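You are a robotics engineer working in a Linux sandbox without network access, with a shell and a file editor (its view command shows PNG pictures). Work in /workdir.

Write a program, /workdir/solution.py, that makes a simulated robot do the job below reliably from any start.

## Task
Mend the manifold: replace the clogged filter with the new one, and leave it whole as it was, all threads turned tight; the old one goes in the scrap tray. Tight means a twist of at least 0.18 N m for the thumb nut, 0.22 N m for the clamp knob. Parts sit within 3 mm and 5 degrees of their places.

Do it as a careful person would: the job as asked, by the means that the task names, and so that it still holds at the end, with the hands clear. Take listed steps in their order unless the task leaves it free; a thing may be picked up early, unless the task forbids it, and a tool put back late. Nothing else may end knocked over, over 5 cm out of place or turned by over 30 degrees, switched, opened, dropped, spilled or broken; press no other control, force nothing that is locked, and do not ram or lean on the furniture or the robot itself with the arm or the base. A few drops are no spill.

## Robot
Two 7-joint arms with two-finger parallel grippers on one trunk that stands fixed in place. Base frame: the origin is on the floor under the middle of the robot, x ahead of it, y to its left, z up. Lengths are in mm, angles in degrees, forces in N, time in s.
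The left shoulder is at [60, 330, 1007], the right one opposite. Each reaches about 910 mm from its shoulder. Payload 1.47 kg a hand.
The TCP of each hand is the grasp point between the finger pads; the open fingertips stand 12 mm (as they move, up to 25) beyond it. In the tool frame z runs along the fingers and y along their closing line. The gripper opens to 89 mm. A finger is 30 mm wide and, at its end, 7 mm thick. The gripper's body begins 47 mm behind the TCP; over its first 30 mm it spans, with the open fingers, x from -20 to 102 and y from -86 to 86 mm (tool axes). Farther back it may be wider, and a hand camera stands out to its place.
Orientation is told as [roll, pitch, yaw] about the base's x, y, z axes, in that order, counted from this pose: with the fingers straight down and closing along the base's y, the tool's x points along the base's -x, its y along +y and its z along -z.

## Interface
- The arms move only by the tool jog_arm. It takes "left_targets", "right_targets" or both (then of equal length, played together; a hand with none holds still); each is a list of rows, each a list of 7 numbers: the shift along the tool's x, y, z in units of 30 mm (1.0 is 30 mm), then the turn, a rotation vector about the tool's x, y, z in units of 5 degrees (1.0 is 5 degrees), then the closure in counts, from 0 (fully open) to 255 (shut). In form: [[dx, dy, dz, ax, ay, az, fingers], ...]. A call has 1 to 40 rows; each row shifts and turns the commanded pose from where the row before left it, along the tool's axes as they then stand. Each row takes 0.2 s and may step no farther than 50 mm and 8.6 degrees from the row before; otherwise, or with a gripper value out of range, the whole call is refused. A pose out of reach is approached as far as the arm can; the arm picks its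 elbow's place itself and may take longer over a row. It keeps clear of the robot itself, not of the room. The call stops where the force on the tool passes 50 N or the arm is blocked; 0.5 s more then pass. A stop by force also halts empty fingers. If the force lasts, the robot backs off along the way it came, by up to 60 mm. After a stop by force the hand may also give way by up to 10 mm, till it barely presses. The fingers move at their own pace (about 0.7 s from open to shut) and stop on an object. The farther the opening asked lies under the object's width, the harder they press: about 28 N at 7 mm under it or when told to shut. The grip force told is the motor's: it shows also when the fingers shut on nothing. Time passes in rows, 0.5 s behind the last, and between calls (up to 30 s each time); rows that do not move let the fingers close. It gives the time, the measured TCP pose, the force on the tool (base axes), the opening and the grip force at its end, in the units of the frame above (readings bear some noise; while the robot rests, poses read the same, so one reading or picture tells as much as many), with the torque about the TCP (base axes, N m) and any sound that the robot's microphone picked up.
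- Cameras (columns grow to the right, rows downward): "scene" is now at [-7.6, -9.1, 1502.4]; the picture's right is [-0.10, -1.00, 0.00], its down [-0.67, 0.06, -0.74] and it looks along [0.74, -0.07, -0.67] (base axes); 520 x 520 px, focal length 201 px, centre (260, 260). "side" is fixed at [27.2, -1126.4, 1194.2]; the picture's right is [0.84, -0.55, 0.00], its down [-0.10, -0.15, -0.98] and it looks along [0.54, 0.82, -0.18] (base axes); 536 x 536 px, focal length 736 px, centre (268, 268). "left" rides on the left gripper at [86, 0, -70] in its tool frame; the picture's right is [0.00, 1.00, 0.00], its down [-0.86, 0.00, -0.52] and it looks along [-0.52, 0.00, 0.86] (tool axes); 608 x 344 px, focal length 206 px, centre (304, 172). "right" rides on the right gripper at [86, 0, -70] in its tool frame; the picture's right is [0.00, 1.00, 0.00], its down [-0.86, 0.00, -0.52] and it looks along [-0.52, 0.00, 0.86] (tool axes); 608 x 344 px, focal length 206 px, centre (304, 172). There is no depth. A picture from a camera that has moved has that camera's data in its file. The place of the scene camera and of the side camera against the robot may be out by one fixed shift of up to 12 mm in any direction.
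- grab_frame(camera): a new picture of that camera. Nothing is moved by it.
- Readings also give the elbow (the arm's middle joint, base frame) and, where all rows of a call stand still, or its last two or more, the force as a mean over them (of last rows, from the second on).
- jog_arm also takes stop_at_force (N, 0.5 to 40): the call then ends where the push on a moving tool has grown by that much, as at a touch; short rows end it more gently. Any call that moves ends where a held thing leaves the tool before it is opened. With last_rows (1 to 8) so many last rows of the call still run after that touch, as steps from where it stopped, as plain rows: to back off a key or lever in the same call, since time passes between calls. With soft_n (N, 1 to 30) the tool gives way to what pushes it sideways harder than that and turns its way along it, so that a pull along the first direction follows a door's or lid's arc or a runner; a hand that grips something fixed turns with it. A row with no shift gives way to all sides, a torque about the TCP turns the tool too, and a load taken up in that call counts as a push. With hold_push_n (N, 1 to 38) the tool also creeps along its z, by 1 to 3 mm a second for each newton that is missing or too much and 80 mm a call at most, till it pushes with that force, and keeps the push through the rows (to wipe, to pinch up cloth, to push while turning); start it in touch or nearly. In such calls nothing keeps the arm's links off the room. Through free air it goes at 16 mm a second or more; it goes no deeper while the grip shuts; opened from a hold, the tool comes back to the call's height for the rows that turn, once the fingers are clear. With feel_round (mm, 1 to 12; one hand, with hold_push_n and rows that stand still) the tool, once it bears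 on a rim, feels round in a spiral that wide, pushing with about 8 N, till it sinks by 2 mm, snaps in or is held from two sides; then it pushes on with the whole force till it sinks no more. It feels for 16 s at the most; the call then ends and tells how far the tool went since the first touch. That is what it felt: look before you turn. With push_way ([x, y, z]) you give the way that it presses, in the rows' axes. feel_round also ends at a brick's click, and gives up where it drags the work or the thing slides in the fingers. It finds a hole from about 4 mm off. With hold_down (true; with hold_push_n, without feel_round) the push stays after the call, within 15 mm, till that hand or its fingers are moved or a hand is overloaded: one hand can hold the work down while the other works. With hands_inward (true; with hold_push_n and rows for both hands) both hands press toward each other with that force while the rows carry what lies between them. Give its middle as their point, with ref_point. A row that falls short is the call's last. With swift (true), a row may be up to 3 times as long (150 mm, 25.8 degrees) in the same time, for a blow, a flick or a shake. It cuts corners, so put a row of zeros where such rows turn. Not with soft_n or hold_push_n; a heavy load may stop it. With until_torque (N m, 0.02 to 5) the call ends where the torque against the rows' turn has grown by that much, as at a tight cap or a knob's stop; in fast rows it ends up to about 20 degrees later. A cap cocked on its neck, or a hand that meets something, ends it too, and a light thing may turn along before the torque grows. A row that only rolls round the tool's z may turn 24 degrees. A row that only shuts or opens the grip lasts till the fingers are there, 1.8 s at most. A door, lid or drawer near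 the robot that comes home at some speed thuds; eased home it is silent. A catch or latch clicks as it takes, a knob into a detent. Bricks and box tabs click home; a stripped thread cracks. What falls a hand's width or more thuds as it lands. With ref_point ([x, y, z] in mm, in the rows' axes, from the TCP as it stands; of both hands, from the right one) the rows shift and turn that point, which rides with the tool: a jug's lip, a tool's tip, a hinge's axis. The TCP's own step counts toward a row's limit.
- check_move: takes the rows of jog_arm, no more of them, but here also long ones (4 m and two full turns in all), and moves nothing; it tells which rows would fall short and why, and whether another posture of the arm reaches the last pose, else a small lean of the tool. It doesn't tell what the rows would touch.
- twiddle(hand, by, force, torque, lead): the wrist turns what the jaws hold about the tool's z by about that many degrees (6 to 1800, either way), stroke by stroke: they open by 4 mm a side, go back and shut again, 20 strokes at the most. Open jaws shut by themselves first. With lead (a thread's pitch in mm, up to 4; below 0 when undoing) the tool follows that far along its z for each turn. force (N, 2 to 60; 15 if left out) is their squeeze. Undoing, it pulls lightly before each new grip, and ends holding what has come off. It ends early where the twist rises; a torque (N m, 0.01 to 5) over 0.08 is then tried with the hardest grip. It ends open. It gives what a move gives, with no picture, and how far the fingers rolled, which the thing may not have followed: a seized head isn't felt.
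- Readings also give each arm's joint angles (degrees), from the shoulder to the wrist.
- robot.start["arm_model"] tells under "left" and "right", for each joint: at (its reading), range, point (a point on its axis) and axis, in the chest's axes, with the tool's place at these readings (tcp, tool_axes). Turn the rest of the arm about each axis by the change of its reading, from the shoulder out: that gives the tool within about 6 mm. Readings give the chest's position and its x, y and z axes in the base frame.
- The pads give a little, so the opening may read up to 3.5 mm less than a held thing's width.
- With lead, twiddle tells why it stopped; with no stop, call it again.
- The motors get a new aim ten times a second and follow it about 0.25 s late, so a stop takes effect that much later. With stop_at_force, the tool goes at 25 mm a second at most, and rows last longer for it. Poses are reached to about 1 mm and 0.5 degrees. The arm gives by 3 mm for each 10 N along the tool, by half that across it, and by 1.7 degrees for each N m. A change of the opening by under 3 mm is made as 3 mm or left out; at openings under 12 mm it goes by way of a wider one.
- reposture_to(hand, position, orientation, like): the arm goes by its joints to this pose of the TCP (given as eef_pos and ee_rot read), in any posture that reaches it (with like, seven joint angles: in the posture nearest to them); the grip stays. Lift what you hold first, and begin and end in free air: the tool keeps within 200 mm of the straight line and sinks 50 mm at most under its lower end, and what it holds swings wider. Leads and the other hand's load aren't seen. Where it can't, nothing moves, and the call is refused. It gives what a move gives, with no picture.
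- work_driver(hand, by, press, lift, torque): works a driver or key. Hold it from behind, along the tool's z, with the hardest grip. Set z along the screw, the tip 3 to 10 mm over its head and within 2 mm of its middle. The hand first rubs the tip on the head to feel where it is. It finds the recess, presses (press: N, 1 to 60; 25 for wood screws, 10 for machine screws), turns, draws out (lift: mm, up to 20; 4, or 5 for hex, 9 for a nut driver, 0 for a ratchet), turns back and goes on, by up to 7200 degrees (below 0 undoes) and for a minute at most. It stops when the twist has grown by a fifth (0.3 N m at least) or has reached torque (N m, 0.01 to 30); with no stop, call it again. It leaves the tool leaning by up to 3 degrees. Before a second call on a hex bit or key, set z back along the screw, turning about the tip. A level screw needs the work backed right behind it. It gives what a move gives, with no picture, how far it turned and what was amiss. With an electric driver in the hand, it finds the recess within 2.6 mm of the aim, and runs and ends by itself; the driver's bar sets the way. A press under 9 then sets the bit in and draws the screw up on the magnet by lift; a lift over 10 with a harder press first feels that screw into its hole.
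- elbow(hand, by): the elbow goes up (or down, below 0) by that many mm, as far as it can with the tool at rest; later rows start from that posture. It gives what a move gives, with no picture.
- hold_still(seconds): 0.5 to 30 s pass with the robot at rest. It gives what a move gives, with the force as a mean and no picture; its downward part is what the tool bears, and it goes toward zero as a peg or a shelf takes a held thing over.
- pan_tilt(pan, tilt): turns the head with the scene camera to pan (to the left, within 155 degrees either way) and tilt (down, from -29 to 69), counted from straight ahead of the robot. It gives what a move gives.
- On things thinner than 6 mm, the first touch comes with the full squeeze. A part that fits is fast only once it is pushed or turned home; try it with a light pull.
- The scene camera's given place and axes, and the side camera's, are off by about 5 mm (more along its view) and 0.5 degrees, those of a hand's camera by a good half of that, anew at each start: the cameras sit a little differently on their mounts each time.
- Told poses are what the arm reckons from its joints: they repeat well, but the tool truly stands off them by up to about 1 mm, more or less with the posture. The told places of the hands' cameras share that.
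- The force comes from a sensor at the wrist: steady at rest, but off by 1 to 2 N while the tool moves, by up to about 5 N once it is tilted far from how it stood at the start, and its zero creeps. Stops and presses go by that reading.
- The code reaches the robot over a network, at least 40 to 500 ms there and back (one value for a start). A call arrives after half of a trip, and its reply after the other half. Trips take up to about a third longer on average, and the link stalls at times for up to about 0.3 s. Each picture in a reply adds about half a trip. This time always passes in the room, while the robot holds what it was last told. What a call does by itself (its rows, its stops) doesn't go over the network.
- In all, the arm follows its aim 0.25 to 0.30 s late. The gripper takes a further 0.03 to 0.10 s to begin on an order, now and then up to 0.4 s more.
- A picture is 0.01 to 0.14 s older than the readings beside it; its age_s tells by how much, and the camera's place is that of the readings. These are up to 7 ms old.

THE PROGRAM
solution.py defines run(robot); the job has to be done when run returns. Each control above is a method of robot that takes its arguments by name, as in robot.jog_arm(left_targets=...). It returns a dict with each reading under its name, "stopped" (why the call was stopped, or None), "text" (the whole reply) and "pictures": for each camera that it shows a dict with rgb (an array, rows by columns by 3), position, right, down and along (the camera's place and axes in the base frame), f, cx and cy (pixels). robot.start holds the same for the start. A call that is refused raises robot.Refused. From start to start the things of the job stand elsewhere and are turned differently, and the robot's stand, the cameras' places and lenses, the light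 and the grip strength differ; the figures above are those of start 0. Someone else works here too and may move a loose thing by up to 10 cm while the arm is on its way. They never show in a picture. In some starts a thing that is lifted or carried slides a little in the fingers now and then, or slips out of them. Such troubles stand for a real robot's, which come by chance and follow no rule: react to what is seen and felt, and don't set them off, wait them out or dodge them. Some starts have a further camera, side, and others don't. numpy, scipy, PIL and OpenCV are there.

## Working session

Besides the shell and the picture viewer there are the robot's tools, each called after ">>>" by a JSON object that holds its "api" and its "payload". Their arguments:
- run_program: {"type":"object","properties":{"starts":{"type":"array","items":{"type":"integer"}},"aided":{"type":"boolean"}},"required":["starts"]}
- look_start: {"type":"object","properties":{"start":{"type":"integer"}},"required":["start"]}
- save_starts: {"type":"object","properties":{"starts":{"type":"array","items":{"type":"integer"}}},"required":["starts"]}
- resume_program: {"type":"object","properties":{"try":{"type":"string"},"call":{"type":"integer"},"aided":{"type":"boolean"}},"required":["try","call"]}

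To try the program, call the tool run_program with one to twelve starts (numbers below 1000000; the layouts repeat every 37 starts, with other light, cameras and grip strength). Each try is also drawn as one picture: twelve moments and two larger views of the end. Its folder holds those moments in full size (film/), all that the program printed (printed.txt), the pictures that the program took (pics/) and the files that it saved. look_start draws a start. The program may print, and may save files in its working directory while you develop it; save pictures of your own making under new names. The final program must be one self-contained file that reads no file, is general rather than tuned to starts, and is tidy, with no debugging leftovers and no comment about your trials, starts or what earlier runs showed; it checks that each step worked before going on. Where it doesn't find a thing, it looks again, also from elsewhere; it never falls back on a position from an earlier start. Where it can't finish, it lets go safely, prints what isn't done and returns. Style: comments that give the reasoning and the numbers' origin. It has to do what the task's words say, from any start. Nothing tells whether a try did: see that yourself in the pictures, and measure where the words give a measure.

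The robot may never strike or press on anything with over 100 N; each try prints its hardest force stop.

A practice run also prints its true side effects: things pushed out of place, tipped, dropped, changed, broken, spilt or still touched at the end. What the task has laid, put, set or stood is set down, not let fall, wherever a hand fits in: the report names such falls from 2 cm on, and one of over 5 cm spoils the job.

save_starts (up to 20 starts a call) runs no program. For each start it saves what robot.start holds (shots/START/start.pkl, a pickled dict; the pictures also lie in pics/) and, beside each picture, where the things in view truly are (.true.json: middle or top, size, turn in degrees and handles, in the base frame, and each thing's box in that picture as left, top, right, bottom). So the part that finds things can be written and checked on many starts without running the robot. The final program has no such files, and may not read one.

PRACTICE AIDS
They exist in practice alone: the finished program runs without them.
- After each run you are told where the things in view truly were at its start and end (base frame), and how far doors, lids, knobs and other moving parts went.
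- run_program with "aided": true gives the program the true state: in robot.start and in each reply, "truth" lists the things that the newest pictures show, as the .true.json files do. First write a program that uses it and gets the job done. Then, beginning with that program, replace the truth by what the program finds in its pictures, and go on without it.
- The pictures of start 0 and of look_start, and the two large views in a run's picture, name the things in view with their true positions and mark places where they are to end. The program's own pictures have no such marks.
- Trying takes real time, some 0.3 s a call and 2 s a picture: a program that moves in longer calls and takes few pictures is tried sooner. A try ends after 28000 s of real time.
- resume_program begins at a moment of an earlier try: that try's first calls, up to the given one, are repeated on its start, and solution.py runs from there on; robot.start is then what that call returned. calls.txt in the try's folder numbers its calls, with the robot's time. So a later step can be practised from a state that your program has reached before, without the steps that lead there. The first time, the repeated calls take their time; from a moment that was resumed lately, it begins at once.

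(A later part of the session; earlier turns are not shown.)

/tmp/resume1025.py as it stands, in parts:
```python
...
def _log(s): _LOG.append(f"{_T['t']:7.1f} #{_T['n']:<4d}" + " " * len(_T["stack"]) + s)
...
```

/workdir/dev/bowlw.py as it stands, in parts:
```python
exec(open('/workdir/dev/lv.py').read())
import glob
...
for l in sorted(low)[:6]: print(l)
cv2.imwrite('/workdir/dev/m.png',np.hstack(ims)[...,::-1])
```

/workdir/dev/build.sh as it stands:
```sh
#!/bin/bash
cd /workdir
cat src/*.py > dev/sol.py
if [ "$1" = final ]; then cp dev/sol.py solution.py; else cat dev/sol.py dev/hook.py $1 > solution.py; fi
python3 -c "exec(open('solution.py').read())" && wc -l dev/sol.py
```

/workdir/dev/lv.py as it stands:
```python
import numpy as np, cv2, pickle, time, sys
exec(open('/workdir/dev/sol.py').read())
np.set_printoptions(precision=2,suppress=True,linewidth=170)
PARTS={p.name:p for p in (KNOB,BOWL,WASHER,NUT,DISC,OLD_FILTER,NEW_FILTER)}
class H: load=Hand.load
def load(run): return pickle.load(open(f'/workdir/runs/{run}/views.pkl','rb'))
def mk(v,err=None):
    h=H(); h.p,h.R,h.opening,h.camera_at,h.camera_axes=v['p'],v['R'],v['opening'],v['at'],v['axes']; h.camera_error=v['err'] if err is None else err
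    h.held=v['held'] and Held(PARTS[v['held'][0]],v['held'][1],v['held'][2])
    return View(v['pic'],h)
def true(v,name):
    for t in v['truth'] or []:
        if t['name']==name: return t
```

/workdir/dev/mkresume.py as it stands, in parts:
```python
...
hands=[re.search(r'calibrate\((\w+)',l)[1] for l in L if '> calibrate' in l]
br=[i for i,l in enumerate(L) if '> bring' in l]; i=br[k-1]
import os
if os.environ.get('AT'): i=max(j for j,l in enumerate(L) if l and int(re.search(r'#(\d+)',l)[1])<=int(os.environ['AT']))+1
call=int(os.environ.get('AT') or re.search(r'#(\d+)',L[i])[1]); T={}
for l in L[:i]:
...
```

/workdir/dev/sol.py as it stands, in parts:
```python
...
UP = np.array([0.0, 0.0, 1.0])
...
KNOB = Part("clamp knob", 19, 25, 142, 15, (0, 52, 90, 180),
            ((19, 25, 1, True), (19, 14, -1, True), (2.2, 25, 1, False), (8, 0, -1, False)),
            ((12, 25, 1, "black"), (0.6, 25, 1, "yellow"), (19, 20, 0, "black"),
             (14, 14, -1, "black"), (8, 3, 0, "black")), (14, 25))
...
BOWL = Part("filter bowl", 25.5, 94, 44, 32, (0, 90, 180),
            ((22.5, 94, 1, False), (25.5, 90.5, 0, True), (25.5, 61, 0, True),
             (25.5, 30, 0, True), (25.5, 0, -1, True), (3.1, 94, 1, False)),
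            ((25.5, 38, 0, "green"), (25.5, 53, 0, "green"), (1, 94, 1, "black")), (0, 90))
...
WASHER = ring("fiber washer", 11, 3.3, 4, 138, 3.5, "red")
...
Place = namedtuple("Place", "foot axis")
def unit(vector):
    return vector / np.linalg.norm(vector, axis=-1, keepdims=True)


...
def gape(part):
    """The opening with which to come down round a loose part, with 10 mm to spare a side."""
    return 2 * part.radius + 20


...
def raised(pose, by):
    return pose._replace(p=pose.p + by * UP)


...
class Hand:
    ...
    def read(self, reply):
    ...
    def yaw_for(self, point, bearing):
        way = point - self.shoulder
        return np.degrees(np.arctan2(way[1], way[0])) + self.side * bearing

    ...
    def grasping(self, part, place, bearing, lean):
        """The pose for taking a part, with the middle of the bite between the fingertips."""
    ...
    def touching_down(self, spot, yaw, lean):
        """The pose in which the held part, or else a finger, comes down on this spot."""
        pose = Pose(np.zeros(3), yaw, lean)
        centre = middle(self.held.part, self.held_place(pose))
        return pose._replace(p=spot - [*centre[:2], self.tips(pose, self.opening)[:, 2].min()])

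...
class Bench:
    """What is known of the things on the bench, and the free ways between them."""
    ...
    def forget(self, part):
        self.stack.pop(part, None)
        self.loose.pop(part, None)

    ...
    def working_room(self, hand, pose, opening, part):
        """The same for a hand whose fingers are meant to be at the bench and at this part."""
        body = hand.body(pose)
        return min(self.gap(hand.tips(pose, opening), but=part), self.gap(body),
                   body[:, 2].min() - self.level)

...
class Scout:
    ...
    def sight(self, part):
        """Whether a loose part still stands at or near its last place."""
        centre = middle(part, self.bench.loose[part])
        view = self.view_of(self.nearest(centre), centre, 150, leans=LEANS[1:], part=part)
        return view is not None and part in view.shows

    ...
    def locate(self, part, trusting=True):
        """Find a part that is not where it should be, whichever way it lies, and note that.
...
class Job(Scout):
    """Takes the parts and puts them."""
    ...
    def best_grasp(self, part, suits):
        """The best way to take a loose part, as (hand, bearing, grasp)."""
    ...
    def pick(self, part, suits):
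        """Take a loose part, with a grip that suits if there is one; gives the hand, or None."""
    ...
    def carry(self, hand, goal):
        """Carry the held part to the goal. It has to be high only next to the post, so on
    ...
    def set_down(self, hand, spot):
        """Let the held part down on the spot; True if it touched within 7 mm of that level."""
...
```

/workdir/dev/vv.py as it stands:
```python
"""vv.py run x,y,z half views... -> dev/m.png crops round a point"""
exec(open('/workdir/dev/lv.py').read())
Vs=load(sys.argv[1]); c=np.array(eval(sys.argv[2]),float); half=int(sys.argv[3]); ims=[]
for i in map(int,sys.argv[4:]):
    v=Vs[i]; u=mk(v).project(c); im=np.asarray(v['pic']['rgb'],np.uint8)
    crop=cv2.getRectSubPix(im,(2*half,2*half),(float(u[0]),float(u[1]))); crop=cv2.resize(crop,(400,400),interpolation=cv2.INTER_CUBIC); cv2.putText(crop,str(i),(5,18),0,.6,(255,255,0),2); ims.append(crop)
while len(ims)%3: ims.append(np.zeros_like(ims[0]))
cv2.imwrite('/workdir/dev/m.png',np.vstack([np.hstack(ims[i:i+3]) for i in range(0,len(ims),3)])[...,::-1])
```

```bash
cd /workdir; grep -v -E "ways_to_take|can_right|match view.*(knob|washer|new filter)" runs/085_start1046/trace.txt | cut -c1-210 | head -90
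```

```text
    0.0 #198 > locate(filter bowl)
  452.8 #200  > examine(filter bowl,[809.00 202.00 787.01])
  454.2 #201   go(left,([764.10 262.40 871.00],215.28,9.90),pace=35) = True err [0.30 -0.80 -0.60] z 870.4 yaw 215 F [0.40 -0.10 0.30] M 0.010 w 69.1 g 0.1 J [3, 48, 6, 63, -12, 61, 48]
  457.8 #202   go(left,([771.21 194.80 877.61],125.32,10),pace=35) = True err [0.49 0.60 0.39] z 878.0 yaw 125 F [0.60 -0.20 -0.10] M 0.000 w 69.1 g 0.0 J [-4, 56, 26, 52, -17, 67, -38]
  457.8 #203   view0 left
  462.2 #204   go(left,([775.73 221.32 877.61],215.32,10),pace=35) = True err [-0.03 0.18 -0.51] z 877.1 yaw 215 F [0.40 -0.10 0.00] M 0.010 w 69.1 g 0.0 J [7, 54, 6, 52, -13, 67, 50]
  462.2 #205   view1 left
  462.2 #205     fit (view0,view1) filter bowl from [809.00 202.00 787.01]: 0.27 middle [764.89 204.35 834.30] axis [0.73 -0.34 0.59]
  462.2 #205     match view0 filter bowl 0.00 at [690.08 -50.18 780.67] axis [0.00 0.00 1.00] moved [0.00 0.00 -58.84]
  462.2 #205     match view0 filter bowl 0.00 at [690.08 -50.18 780.67] axis [0.00 0.00 1.00] moved [0.00 0.00 -58.84]
  462.2 #205     match view1 filter bowl 0.00 at [690.08 -50.18 781.25] axis [0.00 0.00 1.00] moved [0.00 0.00 -58.26]
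  462.2 #205     match view1 filter bowl 0.00 at [690.08 -50.18 781.25] axis [0.00 0.00 1.00] moved [0.00 0.00 -58.26]
  462.2 #205  < examine = (0.27,([730.50 220.28 806.50],[0.73 -0.34 0.59])) 
  470.4 #206  go(left,([774.77 207.84 936.97],170.32,10),pace=35) = True err [-0.07 -0.44 -0.67] z 936.3 yaw 170 F [0.40 -0.30 0.30] M 0.010 w 69.1 g 0.1 J [1, 50, 16, 51, -14, 69, 5]
  470.4 #207  view2 left
  470.4 #207    fit (view2) filter bowl from [727.00 4.00 776.26]: 0.55 middle [727.63 -19.26 793.59] axis [-0.13 -0.40 -0.91]
  470.4 #207    fit (view2) filter bowl from [743.00 -64.00 776.26]: 0.56 middle [714.85 -39.79 763.32] axis [-0.12 -0.30 -0.94]
  470.4 #207    match view2 filter bowl 0.04 at [690.08 -50.18 780.38] axis [0.00 0.00 1.00] moved [0.00 0.00 -59.13]
  470.4 #207    match view2 filter bowl 0.02 at [690.08 -50.18 790.96] axis [0.00 0.00 1.00] moved [0.00 0.00 -48.55]
  470.4 #207  > examine(filter bowl,[714.85 -39.79 763.32])
  482.2 #208   go(left,([449.90 399.80 1052.00],180.00,0.00),pace=35) = True err [-0.20 0.00 0.30] z 1052.3 yaw 180 F [0.20 -0.20 0.10] M 0.000 w 69.1 g 0.1 J [-24, -16, 12, 119, 3, 76, -13]
  486.2 #209   go(right,([685.14 -76.30 874.01],-81.09,20),pace=35) = True err [-0.14 0.80 -0.21] z 873.8 yaw -81 F [-0.30 -0.40 0.60] M -0.040 w 69.4 g 0.0 J [-11, 53, 45, 70, -16, 63, -72]
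  487.6 #210   go(right,([685.14 -76.30 849.77],-81.09,20),pace=35) = True err [-0.74 -0.60 0.43] z 850.2 yaw -81 F [-0.20 -0.40 1.10] M -0.030 w 69.4 g 0.0 J [-11, 54, 44, 72, -17, 60, -73]
  487.6 #211   view3 right
  490.3 #212   go(right,([685.14 -76.30 929.77],-81.09,20),pace=35) = True err [0.86 -0.60 1.23] z 931.0 yaw -81 F [-0.30 -0.40 0.70] M -0.040 w 69.4 g 0.1 J [-10, 50, 46, 65, -14, 70, -72]
  495.3 #213   go(right,([667.85 -37.29 929.77],-231.09,20),pace=35) = True err [-0.05 0.09 -0.37] z 929.4 yaw -231 F [-0.10 0.10 0.50] M -0.030 w 69.4 g 0.1 J [30, 41, 3, 65, -23, 71, 90]
  497.4 #214   go(right,([667.85 -37.29 849.77],-231.09,20),pace=35) = True err [-0.25 -0.11 -0.37] z 849.4 yaw -231 F [-0.20 0.00 1.10] M -0.010 w 69.4 g 0.0 J [30, 45, 2, 71, -24, 62, 94]
  497.4 #215   view4 right
  497.4 #215     fit (view3,view4) filter bowl from [714.85 -39.79 763.32]: 0.59 middle [688.98 -48.53 714.81] axis [0.00 0.00 1.00]
  497.4 #215     match view3 filter bowl 0.26 at [690.08 -50.18 786.08] axis [0.00 0.00 1.00] moved [0.00 0.00 -53.43]
  497.4 #215     match view3 filter bowl 0.00 at [690.08 -50.18 778.48] axis [0.00 0.00 1.00] moved [0.00 0.00 -61.03]
  497.4 #215     match view4 filter bowl 0.07 at [690.08 -50.18 801.29] axis [0.00 0.00 1.00] moved [0.00 0.00 -38.22]
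  497.4 #215     match view4 filter bowl 0.00 at [690.08 -50.18 778.48] axis [0.00 0.00 1.00] moved [0.00 0.00 -61.03]
  497.4 #215  < examine = (0.00,([688.98 -48.53 667.81],[0.00 0.00 1.00])) 
  497.4 #215  > examine(filter bowl,[727.63 -19.26 793.59])
  506.4 #216   go(right,([667.85 -37.29 939.77],-231.09,20),pace=35) = True err [-0.05 0.39 0.73] z 940.5 yaw -231 F [-0.10 0.00 1.60] M -0.010 w 69.4 g 0.1 J [30, 41, 2, 63, -22, 73, 89]
  511.3 #217   go(right,([682.02 -21.53 939.77],-95.03,0),pace=35) = True err [-0.32 -0.27 -0.37] z 939.4 yaw -95 F [0.00 -0.20 0.90] M -0.010 w 69.4 g 0.0 J [17, 58, 29, 35, -24, 89, -51]
  513.0 #218   go(right,([692.77 -16.19 888.77],-95.03,0),pace=35) = True err [0.23 0.29 -0.77] z 888.0 yaw -95 F [-0.70 -0.70 1.10] M -0.020 w 69.4 g 0.0 J [17, 63, 28, 35, -25, 85, -51]
  514.4 #219   go(right,([692.77 -16.19 885.59],-95.03,0),pace=35) = True err [0.23 -0.51 -0.19] z 885.4 yaw -95 F [-0.30 0.00 1.00] M -0.010 w 69.4 g 0.1 J [17, 63, 28, 36, -25, 84, -51]
  514.4 #220   view5 right
  516.6 #221   go(right,([692.77 -16.19 890.59],-95.03,0),pace=35) = True err [0.23 0.19 0.21] z 890.8 yaw -95 F [-0.10 -0.30 1.20] M -0.010 w 69.4 g 0.1 J [16, 61, 28, 38, -24, 83, -50]
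  518.2 #222   go(right,([682.02 -21.53 935.59],-95.03,0),pace=35) = True err [0.18 -0.67 0.01] z 935.6 yaw -95 F [-0.30 0.00 0.90] M -0.030 w 69.4 g 0.1 J [16, 57, 28, 37, -24, 87, -51]
  522.5 #223   go(right,([696.54 -52.72 935.59],-215.03,0),pace=35) = True err [0.56 0.22 -0.29] z 935.3 yaw -215 F [-0.30 -0.10 1.10] M -0.020 w 69.4 g 0.1 J [19, 56, 11, 38, -9, 86, 61]
  524.1 #224   go(right,([707.54 -47.92 890.59],-215.03,0),pace=35) = True err [-0.54 -0.28 -0.19] z 890.4 yaw -215 F [-0.30 0.00 1.20] M -0.020 w 69.4 g 0.1 J [19, 60, 10, 37, -9, 82, 61]
  525.5 #225   go(right,([707.54 -47.92 885.59],-215.03,0),pace=35) = True err [0.56 -0.08 0.31] z 885.9 yaw -215 F [-0.40 -0.10 0.90] M -0.020 w 69.4 g 0.1 J [19, 60, 10, 38, -9, 81, 61]
  525.5 #226   view6 right
  525.5 #226     fit (view5,view6) filter bowl from [727.63 -19.26 793.59]: 0.38 middle [698.79 -18.73 750.46] axis [0.13 0.40 -0.91]
  525.5 #226     match view5 filter bowl 0.19 at [690.08 -50.18 779.74] axis [0.00 0.00 1.00] moved [0.00 0.00 -59.77]
  525.5 #226     match view5 filter bowl 0.10 at [690.08 -50.18 847.80] axis [0.00 0.00 1.00] moved [0.00 0.00 8.29]
  525.5 #226     match view6 filter bowl 0.14 at [690.08 -50.18 781.01] axis [0.00 0.00 1.00] moved [0.00 0.00 -58.50]
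  525.5 #226     match view6 filter bowl 0.10 at [690.08 -50.18 797.49] axis [0.00 0.00 1.00] moved [0.00 0.00 -42.02]
  525.5 #226  < examine = (0.00,([692.65 -37.63 793.06],[0.13 0.40 -0.91])) 
  535.0 #227  go(right,([707.54 -47.92 889.59],-215.03,0),pace=35) = True err [-0.14 -0.18 0.41] z 890.0 yaw -215 F [0.00 0.00 1.20] M -0.010 w 69.4 g 0.1 J [19, 60, 10, 37, -9, 82, 61]
  536.6 #228  go(right,([699.29 -51.52 925.59],-215.03,0),pace=35) = True err [-0.39 0.22 0.31] z 925.9 yaw -215 F [-0.30 -0.30 1.10] M -0.010 w 69.4 g 0.1 J [18, 56, 15, 39, -12, 84, 62]
  540.3 #229  go(right,([449.90 -400.20 1052.00],-180.00,0.00),pace=35) = True err [0.00 -0.30 0.50] z 1052.5 yaw -180 F [-0.20 -0.20 0.80] M -0.010 w 69.4 g 0.1 J [-15, -16, 4, 119, 1, 76, -11]
  544.3 #230  go(left,([820.09 216.71 913.22],171.54,30),pace=35) = True err [0.31 -0.11 -0.42] z 912.8 yaw 172 F [0.30 0.20 0.50] M -0.030 w 69.1 g 0.1 J [-1, 45, 14, 73, -16, 33, 9]
  544.3 #231  view7 left
  544.3 #231    fit (view7) filter bowl from [725.00 4.00 776.26]: 0.55 middle [725.19 -15.25 791.93] axis [-0.22 -0.44 -0.87]
  544.3 #231    fit (view7) filter bowl from [995.00 -98.00 776.26]: 0.61 middle [996.40 -102.86 783.09] axis [-0.25 0.79 0.56]
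  544.3 #231    match view7 filter bowl 0.04 at [690.08 -50.18 792.32] axis [0.00 0.00 1.00] moved [0.00 0.00 -47.19]
  544.3 #231    match view7 filter bowl 0.06 at [690.08 -50.18 792.32] axis [0.00 0.00 1.00] moved [0.00 0.00 -47.19]
  544.3 #231  > examine(filter bowl,[996.40 -102.86 783.09])
  555.7 #232   go(left,([449.90 399.80 1052.00],180.00,0.00),pace=35) = True err [-0.60 0.80 -0.60] z 1051.4 yaw 180 F [0.30 -0.20 0.40] M 0.000 w 69.1 g 0.0 J [-25, -16, 13, 119, 3, 76, -13]
  560.1 #233   go(right,([865.67 -134.39 937.83],-151.36,40),pace=35) = True err [0.03 0.19 -0.23] z 937.6 yaw -151 F [0.20 -0.10 1.00] M -0.010 w 69.4 g 0.0 J [1, 56, 19, 56, -4, 31, -18]
  560.1 #234   view8 right
  562.8 #235   go(right,([865.77 -134.78 937.83],-181.36,40),pace=35) = True err [0.03 0.18 -0.53] z 937.3 yaw -181 F [0.20 -0.30 0.90] M 0.020 w 69.4 g 0.0 J [19, 55, -8, 56, -10, 31, 25]
  562.8 #236   view9 right
  562.8 #236     fit (view8,view9) filter bowl from [996.40 -102.86 783.09]: 0.63 middle [1017.01 -140.17 768.39] axis [-0.48 0.24 0.84]
  562.8 #236     match view8 filter bowl 0.00 at [690.08 -50.18 780.52] axis [0.00 0.00 1.00] moved [0.00 0.00 -58.99]
  562.8 #236     match view8 filter bowl 0.00 at [690.08 -50.18 780.52] axis [0.00 0.00 1.00] moved [0.00 0.00 -58.99]
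  562.8 #236     match view9 filter bowl 0.00 at [690.08 -50.18 778.48] axis [0.00 0.00 1.00] moved [0.00 0.00 -61.03]
  562.8 #236     match view9 filter bowl 0.00 at [690.08 -50.18 778.48] axis [0.00 0.00 1.00] moved [0.00 0.00 -61.03]
  562.8 #236  < examine = (0.00,([1039.79 -151.31 728.81],[-0.48 0.24 0.84])) 
  571.4 #237  go(right,([449.90 -400.20 1052.00],-180.00,0.00),pace=35) = True err [0.10 -0.40 -0.10] z 1051.9 yaw -180 F [0.00 -0.10 1.50] M -0.020 w 69.4 g 0.2 J [1, -16, -10, 119, -2, 76, -7]
  575.0 #238  go(left,([774.28 312.83 936.97],178.64,10),pace=35) = True err [0.02 0.07 -0.17] z 936.8 yaw 179 F [0.10 0.20 0.50] M -0.010 w 69.1 g 0.2 J [-7, 46, 15, 58, -12, 66, 5]
  575.0 #239  view10 left
  575.0 #239    fit (view10) filter bowl from [723.00 30.00 776.26]: 0.69 middle [722.84 24.32 782.59] axis [0.26 0.69 0.68]
  575.0 #239    match view10 filter bowl 0.03 at [690.08 -50.18 780.91] axis [0.00 0.00 1.00] moved [0.00 0.00 -58.60]
  575.0 #239    match view10 filter bowl 0.06 at [690.08 -50.18 780.91] axis [0.00 0.00 1.00] moved [0.00 0.00 -58.60]
  575.0 #239  > examine(filter bowl,[722.84 24.32 782.59])
  582.2 #240   go(left,([690.01 12.20 874.59],110.26,0),pace=35) = True err [-0.41 -0.30 -0.39] z 874.2 yaw 110 F [0.60 0.10 0.20] M 0.000 w 69.1 g 0.0 J [17, 60, 25, 42, -22, 80, -35]
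  582.2 #241   view11 left
  584.6 #242   go(left,([690.01 12.20 893.59],110.26,0),pace=35) = True err [-0.01 -0.60 1.01] z 894.6 yaw 110 F [0.50 -0.10 0.60] M 0.000 w 69.1 g 0.0 J [18, 61, 24, 37, -21, 83, -36]
  586.2 #243   go(left,([684.65 14.90 914.59],110.26,0),pace=35) = True err [0.35 0.10 0.81] z 915.4 yaw 110 F [0.40 0.50 0.10] M 0.000 w 69.1 g 0.0 J [17, 59, 25, 38, -21, 85, -36]
  589.7 #244   go(left,([705.19 59.48 914.59],200.26,0),pace=35) = True err [0.31 -0.48 0.21] z 914.8 yaw 200 F [0.50 -0.10 0.00] M -0.010 w 69.1 g 0.1 J [19, 58, 11, 36, -10, 85, 45]
  591.2 #245   go(left,([710.72 57.16 893.59],200.26,0),pace=35) = True err [-0.12 0.24 -0.69] z 892.9 yaw 200 F [0.20 0.10 -0.10] M -0.010 w 69.1 g 0.0 J [18, 60, 11, 37, -9, 82, 45]
  592.6 #246   go(left,([710.72 57.16 874.59],200.26,0),pace=35) = True err [0.18 -0.06 -0.19] z 874.4 yaw 200 F [0.60 -0.20 -0.10] M 0.000 w 69.1 g 0.1 J [16, 60, 15, 41, -13, 79, 47]
  592.6 #247   view12 left
  592.6 #247     fit (view11,view12) filter bowl from [722.84 24.32 782.59]: 0.34 middle [702.50 0.79 730.95] axis [0.21 0.00 0.98]
  592.6 #247     match view11 filter bowl 0.18 at [690.08 -50.18 796.22] axis [0.00 0.00 1.00] moved [0.00 0.00 -43.29]
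```

```bash
cd /workdir; python3 - <<'E'
exec(open('/workdir/dev/lv.py').read())
ims=[]
for run,ii in (('083_start1046',(32,34)),('085_start1046',(0,2))):
    Vs=load(run); ims.append(np.hstack([cv2.putText(np.array(Vs[i]['pic']['rgb'],np.uint8),f'{run[:3]} {i}',(5,18),0,.6,(255,255,0),2) for i in ii]))
cv2.imwrite('/workdir/dev/m.png',np.vstack(ims)[...,::-1])
E
sed -n 178,186p runs/083_start1046/calls.txt | tr '\n' ';'; head -5 runs/085_start1046/calls.txt; sed -n 178,186p runs/085_start1046/calls.txt | tr '\n' ';'
```

```text
178 395.2 s jog_arm;179 396.8 s jog_arm;180 397.4 s grab_frame;181 403.4 s jog_arm;182 403.9 s grab_frame;183 406.2 s jog_arm;184 407.9 s jog_arm;185 410.2 s jog_arm;186 411.6 s jog_arm;1 1.6 s jog_arm
2 4.0 s reposture_to
3 5.3 s jog_arm
4 7.1 s jog_arm
5 9.5 s reposture_to
178 395.2 s jog_arm;179 396.8 s jog_arm;180 397.4 s grab_frame;181 403.4 s jog_arm;182 403.9 s grab_frame;183 406.8 s jog_arm;184 408.2 s jog_arm;185 410.6 s jog_arm;186 412.0 s jog_arm;
```

View /workdir/dev/m.png

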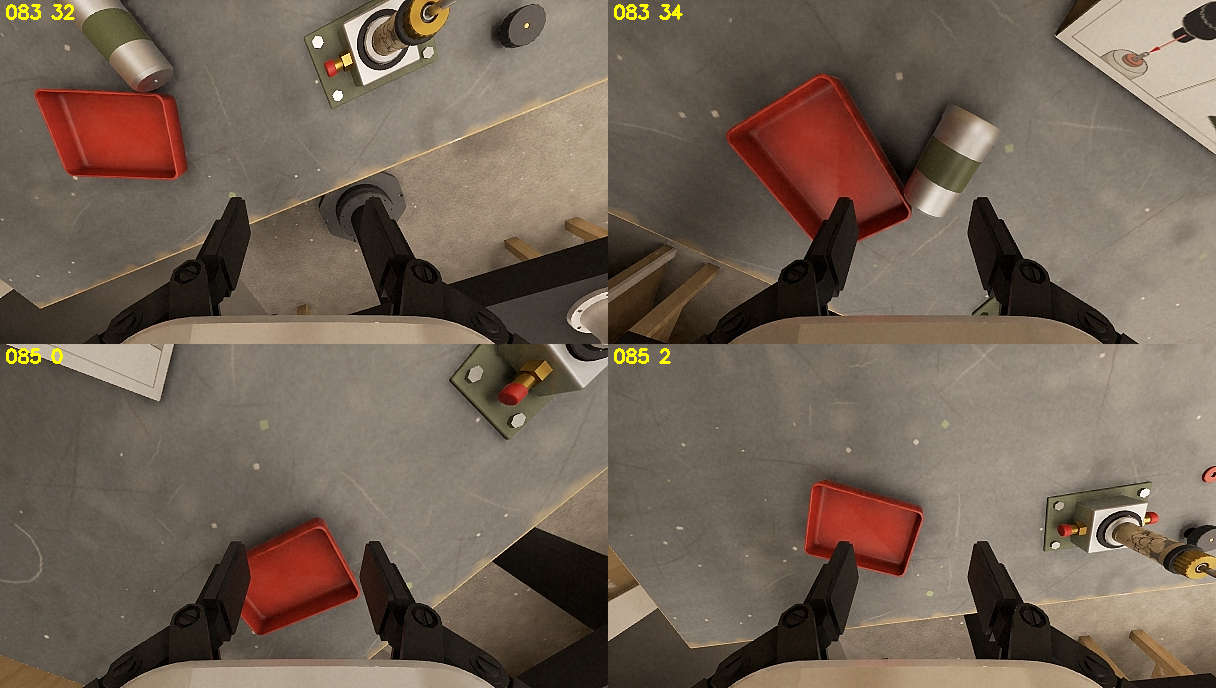

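```bash
cd /workdir; cat dev/plan_lib.py | head -30; cat > /tmp/t.py <<'E'
exec(open('/workdir/dev/lv.py').read())
class R_:
    class Refused(Exception): pass
    start=pickle.load(open('/workdir/shots/0/start.pkl','rb'))
j=Job(R_()); A=np.array
j.bench=b=Bench(A([690.08,-50.18,740.01]),A([736.25,288,744.01]),(A([978.76,-14,0]),unit(A([.99,.11,0]))),(A([537.17,61,0]),A([1.,0,0])))
j.main=j.hands[1]
for p in (KNOB,WASHER,BOWL): b.forget(p)
b.loose[BOWL]=Place(A([855.86,208.38,765.51]),unit(A([-.99,-.14,0])))
for k in range(5):
    t=time.time(); h,be,g=j.best_grasp(BOWL,j.suits_post); print(h.name,be,g,b.working_room(h,g,gape(BOWL),BOWL),time.time()-t); j.missed.append((h,g))
E
python3 /tmp/t.py; grep -v " ok " /tmp/mc_a.txt; wc -l /tmp/mc_a.txt
```

```text
import pickle,sys,time
exec(open('/workdir/dev/sol.py').read())
class FakeRobot:
    class Refused(Exception): pass
    def __init__(s): s.start=pickle.load(open('/workdir/shots/0/start.pkl','rb'))
def make(post,tray,leaflet,edge):
    j=Job(FakeRobot()); j.bench=Bench(np.array(post,float),np.array(tray,float),tuple(np.array(x,float) for x in leaflet),tuple(np.array(x,float) for x in edge))
    j.main=j.nearest(j.bench.post)[0]
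    for h in j.hands: h.pose=h.home; h.p=h.home.p; h.R=attitude(h.home.yaw,0); h.opening=60
    return j
left 195 Pose(p=array([837.82, 205.97, 771.56]), yaw=np.float64(184.54084361785135), lean=20) -3.5832835853225333 0.0439300537109375
left 195 Pose(p=array([835.1 , 205.75, 769.65]), yaw=np.float64(184.54084361785135), lean=50) -2.5738784913599098 0.042960166931152344
left 195 Pose(p=array([837.82, 205.97, 771.56]), yaw=np.float64(184.54084361785135), lean=20) -3.5832835853225333 0.05192923545837402
left 195 Pose(p=array([835.1 , 205.75, 769.65]), yaw=np.float64(184.54084361785135), lean=50) -2.5738784913599098 0.04779052734375
left 195 Pose(p=array([837.82, 205.97, 771.56]), yaw=np.float64(184.54084361785135), lean=20) -3.5832835853225333 0.04584765434265137
150 /tmp/mc_a.txt
```

```bash
cd /workdir; r=083_start1050; cat runs/$r/printed.txt; grep "survey =" runs/$r/trace.txt; n=$(grep -n "> bring(thumb nut" runs/$r/trace.txt | head -1 | cut -d: -f1); sed -n ${n}p runs/$r/trace.txt; for p in "clamp knob" "fiber washer" "new filter" "filter bowl"; do awk "NR<$n" runs/$r/trace.txt | grep "match view.* $p 0.[789]" | tail -1 | cut -c1-120; done; grep calibrate runs/$r/trace.txt | cut -c1-60
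```

```text
t 1046.8 calls 578 views 77 cpu 23
   67.1 #42  < survey = None post [640.07 50.52 740.43] tray [800.00 375.14 744.43] leaflet ([781.83 55.00 0.00],[1.00 -0.06 0.00]) edge ([486.55 -62.00 0.00],[1.00 0.02 0.00])
  256.0 #148 > bring(thumb nut,fn,None)
  182.1 #103      match view13 clamp knob 0.88 at [579.95 190.81 781.52] axis [-0.00 -0.00 1.00] moved [-0.00 -0.00 0.79
  212.2 #123      match view17 fiber washer 0.71 at [660.66 200.82 780.20] axis [0.00 0.00 1.00] moved [0.00 0.00 -0.12]
   67.1 #42      match view10 new filter 0.80 at [574.57 -93.97 740.43] axis [0.00 0.00 1.00] moved [-5.00 0.00 0.00]
  247.2 #143      match view21 filter bowl 0.87 at [580.08 341.21 782.40] axis [0.00 -0.00 1.00] moved [0.00 -0.00 0.97]
   16.2 #10   > calibrate(left)
   52.9 #33   < calibrate = None post [640.07 50.52 740.43] 
   52.9 #33   > calibrate(right)
   67.1 #42   < calibrate = None post [640.07 50.52 740.43] 
```

```bash
cd /workdir; cat > /tmp/lay.py <<'E'
_st2 = Job.steps
def _lay(s):
    b = s.bench; h = s.hands[0]; s.sight(BOWL)
    bg = Job.best_grasp
    Job.best_grasp = lambda s, p, su: (h, 180, h.grasping(p, b.loose[p], 180, -30))
    s.pick(BOWL, s.suits_post); Job.best_grasp = bg
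    spot = np.array([690, 450, b.level]); spot = np.array([600, 480, b.level])
    pose = h.touching_down(spot, h.yaw_for(spot, 180), 60)
    s.carry(h, raised(pose, 40)); s.set_down(h, spot); s.locate(BOWL)
    pl = b.loose[BOWL]; real = b.tray.copy(); side = np.cross(UP, pl.axis)
    b.tray = pl.foot + pl.axis * 125 + side * 75; b.tray[2] = real[2]
    def once(s, p, su):
        r = bg(s, p, su); _log(f"GRASP {r[2]} foot {pl.foot}"); b.tray = real; Job.best_grasp = bg; return r
    Job.best_grasp = once
Job.steps = lambda s: [("lay", _lay, (s,)), ("again", s.bring, (BOWL, s.suits_post, None))]
E
TT="{'clamp knob':[580,190.8,752.9],'fiber washer':[660.6,200.8,742.4],'new filter':[576,-94,770.4],'filter bowl':[580,341,787.4]}" python3 dev/mkresume.py 083_start1050 4 /tmp/lay.py | tail -1 | cut -c1-100
```

```text
call 148   256.0 #148 > bring(thumb nut,fn,None)
```

>>> {"api": "resume_program", "payload": {"try": "083_start1050", "call": 148}}

```text
start 1050: the program ran to its end; ended at 272 s after 10 calls; force stops 0; side effects: none; picture: runs/086_start1050/film.png
truly, at the start (base frame, mm): bowl seal middle [640.0, 50.0, 782.0], turned -90.0 degrees; new filter middle [575.0, -94.0, 770.0], turned 122.0 degrees; filter bowl middle [640.0, 50.0, 831.0], turned -90.0 degrees; clamp knob middle [640.0, 50.0, 894.0], turned -90.0 degrees; scrap top [798.0, 374.0, 744.0], turned -71.0 degrees
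truly, at the end (base frame, mm): bowl seal middle [640.0, 50.0, 782.0], turned -90.0 degrees; new filter middle [575.0, -94.0, 770.0], turned 122.0 degrees; filter bowl middle [580.0, 341.0, 787.0], turned -93.0 degrees; fiber washer middle [661.0, 200.0, 742.0], turned -92.0 degrees; clamp knob middle [580.0, 189.0, 752.0], turned 176.0 degrees; clogged filter middle [640.0, 50.0, 818.0], turned -90.0 degrees; scrap top [798.0, 374.0, 744.0], turned -71.0 degrees
Stopped: 'NoneType' object has no attribute 'part'.
Not done: lay; again.
t 272.1 calls 156 views 3 cpu 3
```

```bash
cd /workdir; cut -c1-200 runs/086_start1050/trace.txt | grep -v "match view.*\(knob\|washer\|new f\)" | head -30
```

```text
    0.0 #148 > sight(filter bowl)
  258.7 #149  go(left,([553.96 340.45 935.15],181.21,10),pace=35) = True err [0.74 -1.05 0.05] z 935.2 yaw 181 F [0.30 -0.10 -0.10] M 0.000 w 64.0 g 0.0 J [27, 0, -29, 125, 0, 44, 0]
  258.7 #150  view0 left
  258.7 #150    match view0 filter bowl 0.90 at [579.21 339.69 740.43] axis [0.00 0.00 1.00] moved [-0.79 -1.31 0.00]
  258.7 #150 < sight = True 
  258.7 #150 > pick(filter bowl,fn)
  260.1 #151  > measure(left,filter bowl,180,-30)
  263.5 #152   go(left,([579.21 339.69 885.43],91.07,0),pace=35) = True err [-0.21 0.01 -0.13] z 885.3 yaw 91 F [0.00 -0.30 -0.30] M 0.000 w 69.9 g 0.1 J [18, 15, -20, 112, 6, 53, -95]
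  263.5 #153   view1 left
  263.5 #153     match view1 filter bowl 0.82 at [578.79 342.45 740.43] axis [0.00 0.00 1.00] moved [-0.41 2.76 0.00]
  263.5 #153     match view1 filter bowl 0.82 at [578.79 342.45 740.43] axis [0.00 0.00 1.00] moved [-0.41 2.76 0.00]
  267.2 #154   go(left,([604.70 340.17 878.60],181.07,-30),pace=35) = True err [-0.80 -0.27 -0.10] z 878.5 yaw 181 F [-0.10 -0.20 -0.20] M 0.010 w 69.9 g 0.0 J [15, 51, -30, 60, 18, 103, -10]
  267.2 #155   view2 left
  267.2 #155     match view2 filter bowl 0.81 at [577.58 339.45 740.43] axis [0.00 0.00 1.00] moved [-1.21 -3.00 0.00]
  267.2 #155     match view2 filter bowl 0.78 at [577.67 339.44 740.43] axis [0.00 0.00 1.00] moved [-1.54 -0.25 0.00]
  267.2 #155     fit (view2,view1) filter bowl from [579.21 339.69 787.43]: 0.65 middle [580.82 339.66 787.43] axis [0.00 0.00 -1.00]
  267.2 #155 > withdraw(left)
  272.1 #156  go(left,([449.80 400.00 1051.80],180.00,0.00),pace=35) = True err [0.30 0.90 0.20] z 1052.0 yaw 180 F [0.20 -0.10 -0.20] M 0.000 w 69.9 g 0.0 J [33, -20, -36, 119, -12, 78, 1]
  272.1 #156 > withdraw(right)
```

```bash
cd /workdir; cat > /tmp/t.py <<'E'
import re,glob,numpy as np
gaps=[]
for f in sorted(glob.glob('/workdir/runs/0[4-9]*_start*/trace.txt')):
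    L=open(f).read().split('\n'); part=None
    for i,l in enumerate(L):
        m=re.search(r'> measure\(\w+,([a-z ]+),',l)
        if m: part=m[1]; ms={}
        if part:
            m=re.search(rf'match view(\d+) {part} ([\d.]+)',l)
            if m: ms[m[1]]=float(m[2])
            m=re.search(r'fit \(.*: ([\d.]+) middle \[.*\] axis \[(.*)\]',l)
            if m:
                az=float(m[2].split()[2]); g=np.prod(list(ms.values()))**(1/max(len(ms),1))
                if az<.999: print(f.split('/')[3],part,ms,'fit',m[1],'axis',m[2])
                elif part=='filter bowl': gaps.append(g-float(m[1]))
                part=None
print(len(gaps),np.percentile(gaps,[0,50,90,100]))
E
python3 /tmp/t.py; grep "calibrate = " runs/083_start1050/trace.txt | cut -c1-140; python3 - <<'E'
exec(open('/workdir/dev/lv.py').read())
a=load('083_start1050')[20]; b=load('086_start1050')[1]
print(a['hand'],a['at'],a['err'],b['at'],b['err'])
E
```

```text
063_start65 filter bowl {'111': 0.67, '112': 0.75} fit 0.78 axis -0.00 -0.00 -1.00
065_start1009 filter bowl {'66': 0.05, '67': 0.54, '68': 0.51} fit 0.05 axis -0.82 0.57 0.00
086_start1050 filter bowl {'1': 0.82, '2': 0.78} fit 0.65 axis 0.00 0.00 -1.00
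89 [-6.24327960e-03 -5.88255650e-05  4.89751532e-03  9.94185850e-03]
   52.9 #33   < calibrate = None post [640.07 50.52 740.43] cam [-2.90 2.38 -1.42 -0.05 0.36 -0.05]
   67.1 #42   < calibrate = None post [640.07 50.52 740.43] cam [0.96 -1.36 3.11 0.08 0.19 0.16]
left [ 86.9   -0.44 -69.8 ] [-2.9   2.38 -1.42 -0.05  0.36 -0.05] [ 85.79   0.62 -69.5 ] [-2.9   2.38 -1.42 -0.05  0.36 -0.05]
```

```bash
cd /workdir; cat runs/065_start1009/printed.txt; n=$(grep -n "view66 " runs/065_start1009/trace.txt | head -1 | cut -d: -f1); sed -n "$((n-12)),$((n+75))p" runs/065_start1009/trace.txt | grep -v "go(\|match view.*\(knob\|washer\|new f\)" | cut -c1-170; python3 dev/vv.py 065_start1009 $(grep -m1 "match view65 filter bowl" runs/065_start1009/trace.txt | sed 's/.*at \[\([^ ]*\) \([^ ]*\) .*axis.*/\1,\2,790/') 100 65 66 67 68 69 70
```

```text
t 1089.6 calls 587 views 92 cpu 58
  767.1 #432   view65 left
  767.1 #432     match view65 filter bowl 0.94 at [630.27 88.77 739.74] axis [0.00 0.00 1.00] moved [0.80 -1.15 0.00]
  767.1 #432  < sight = True 
  767.1 #432  > pick(filter bowl,fn)
  767.1 #432   > best_grasp(filter bowl,fn,71.00)
  767.1 #432   < best_grasp = (right,180,10) 
  768.6 #433   > measure(right,filter bowl,180,10)
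  776.4 #436    view66 right
  776.4 #436      match view66 filter bowl 0.05 at [620.59 82.63 739.74] axis [0.00 0.00 1.00] moved [-9.68 -6.13 0.00]
  776.4 #436      match view66 filter bowl 0.40 at [664.17 10.58 739.74] axis [0.00 0.00 1.00] moved [5.90 -8.19 0.00]
  776.4 #436      match view66 filter bowl 0.05 at [620.59 82.63 739.74] axis [0.00 0.00 1.00] moved [-9.68 -6.13 0.00]
  776.4 #436  > locate(filter bowl,trusting=True)
  778.3 #438   > examine(filter bowl,[630.27 88.77 786.74])
  785.8 #441    view67 left
  785.8 #441      match view67 filter bowl 0.54 at [639.73 163.02 739.74] axis [0.00 0.00 1.00] moved [13.46 14.25 0.00]
  789.3 #443    view68 left
  789.3 #443      match view68 filter bowl 0.51 at [692.31 7.34 739.74] axis [0.00 0.00 1.00] moved [-17.96 -3.42 0.00]
  789.3 #443      fit (view67,view68) filter bowl from [630.27 88.77 786.74]: 0.05 middle [645.15 123.87 765.24] axis [-0.82 0.57 0.00]
  789.3 #443      match view67 filter bowl 0.00 at [689.75 -50.75 778.21] axis [0.00 0.00 1.00] moved [0.00 0.00 -61.03]
  789.3 #443      match view68 filter bowl 0.00 at [689.75 -50.75 790.20] axis [0.00 0.00 1.00] moved [0.00 0.00 -49.04]
  789.3 #443   < examine = (0.05,([683.69 96.97 765.24],[-0.82 0.57 0.00])) 
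  798.0 #445   view69 left
  798.0 #445     match view69 filter bowl 0.80 at [639.97 162.58 739.74] axis [0.00 0.00 1.00] moved [-6.30 21.82 0.00]
  798.0 #445     fit (view69) filter bowl from [708.27 -7.23 775.99]: 0.53 middle [689.59 -8.50 772.87] axis [0.08 0.40 0.91]
  798.0 #445     fit (view69) filter bowl from [672.27 -7.23 775.99]: 0.45 middle [684.07 -21.53 786.74] axis [0.00 0.00 1.00]
  798.0 #445     fit (view69) filter bowl from [646.27 142.77 775.99]: 0.92 middle [632.07 176.97 785.66] axis [0.16 -0.27 0.95]
  798.0 #445     fit (view69) filter bowl from [744.27 314.77 775.99]: 0.60 middle [751.67 313.65 777.25] axis [-0.27 -0.71 0.65]
  798.0 #445     match view69 filter bowl 0.02 at [689.75 -50.75 800.78] axis [0.00 0.00 1.00] moved [0.00 0.00 -38.46]
  798.0 #445   > examine(filter bowl,[632.07 176.97 785.66])
  815.5 #447    view70 left
  815.5 #447      match view70 filter bowl 0.78 at [639.84 161.94 739.74] axis [0.00 0.00 1.00] moved [-0.13 -0.64 0.00]
  818.9 #449    view71 left
  818.9 #449      match view71 filter bowl 0.79 at [640.38 162.35 739.74] axis [0.00 0.00 1.00] moved [0.54 0.41 0.00]
  818.9 #449      fit (view70,view71) filter bowl from [632.07 176.97 785.66]: 0.78 middle [639.76 161.93 786.74] axis [0.00 0.00 1.00]
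  818.9 #449      match view70 filter bowl 0.00 at [689.75 -50.75 778.21] axis [0.00 0.00 1.00] moved [0.00 0.00 -61.03]
  818.9 #449      match view71 filter bowl 0.00 at [689.75 -50.75 783.28] axis [0.00 0.00 1.00] moved [0.00 0.00 -55.97]
  818.9 #449   < examine = (0.78,([639.76 161.93 739.74],[0.00 0.00 1.00])) 
  818.9 #449  < locate = None loose middle [639.76 161.93 786.74] axis [0.00 0.00 1.00]
  818.9 #449  > pick(filter bowl,fn)
  818.9 #449   > best_grasp(filter bowl,fn,71.00)
  818.9 #449   < best_grasp = (right,180,20) 
  825.5 #450   > measure(right,filter bowl,180,20)
  834.6 #454    view72 right
  834.6 #454      match view72 filter bowl 0.97 at [639.76 161.44 739.74] axis [0.00 0.00 1.00] moved [0.00 -0.49 0.00]
  834.6 #454      match view72 filter bowl 0.97 at [639.76 161.44 739.74] axis [0.00 0.00 1.00] moved [0.00 -0.49 0.00]
  837.3 #456    view73 right
  837.3 #456      match view73 filter bowl 0.91 at [639.15 161.71 739.74] axis [0.00 0.00 1.00] moved [-0.62 0.26 0.00]
  837.3 #456      match view73 filter bowl 0.91 at [639.15 161.71 739.74] axis [0.00 0.00 1.00] moved [-0.62 -0.22 0.00]
  837.3 #456      fit (view73,view72) filter bowl from [639.76 161.93 786.74]: 0.94 middle [639.11 161.72 786.74] axis [0.00 0.00 1.00]
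  837.3 #456   < measure = ([639.54 162.02 739.74],[0.00 0.00 1.00]) 
  847.5 #460   grip(right,filter bowl,([639.54 162.02 739.74],[0.00 0.00 1.00])) = True err [1.14 1.01 0.01] z 823.8 yaw -140 F [0.00 -0.40 0.00] M -0.040 w 50.8 g 23.8 J
  847.5 #460   > lift(right)
  847.5 #461    view74 right
  847.5 #461      match view74 filter bowl 0.81 at [639.58 161.73 741.42] axis [0.00 0.00 1.00] moved [0.00 0.01 1.68]
  850.4 #462    > check_grip(right)
  850.4 #463     view75 right
  850.4 #463       match view75 filter bowl 0.82 at [638.18 160.63 780.82] axis [0.00 0.00 1.00] moved [0.00 0.01 1.68]
  850.4 #463    < check_grip = view75 
```

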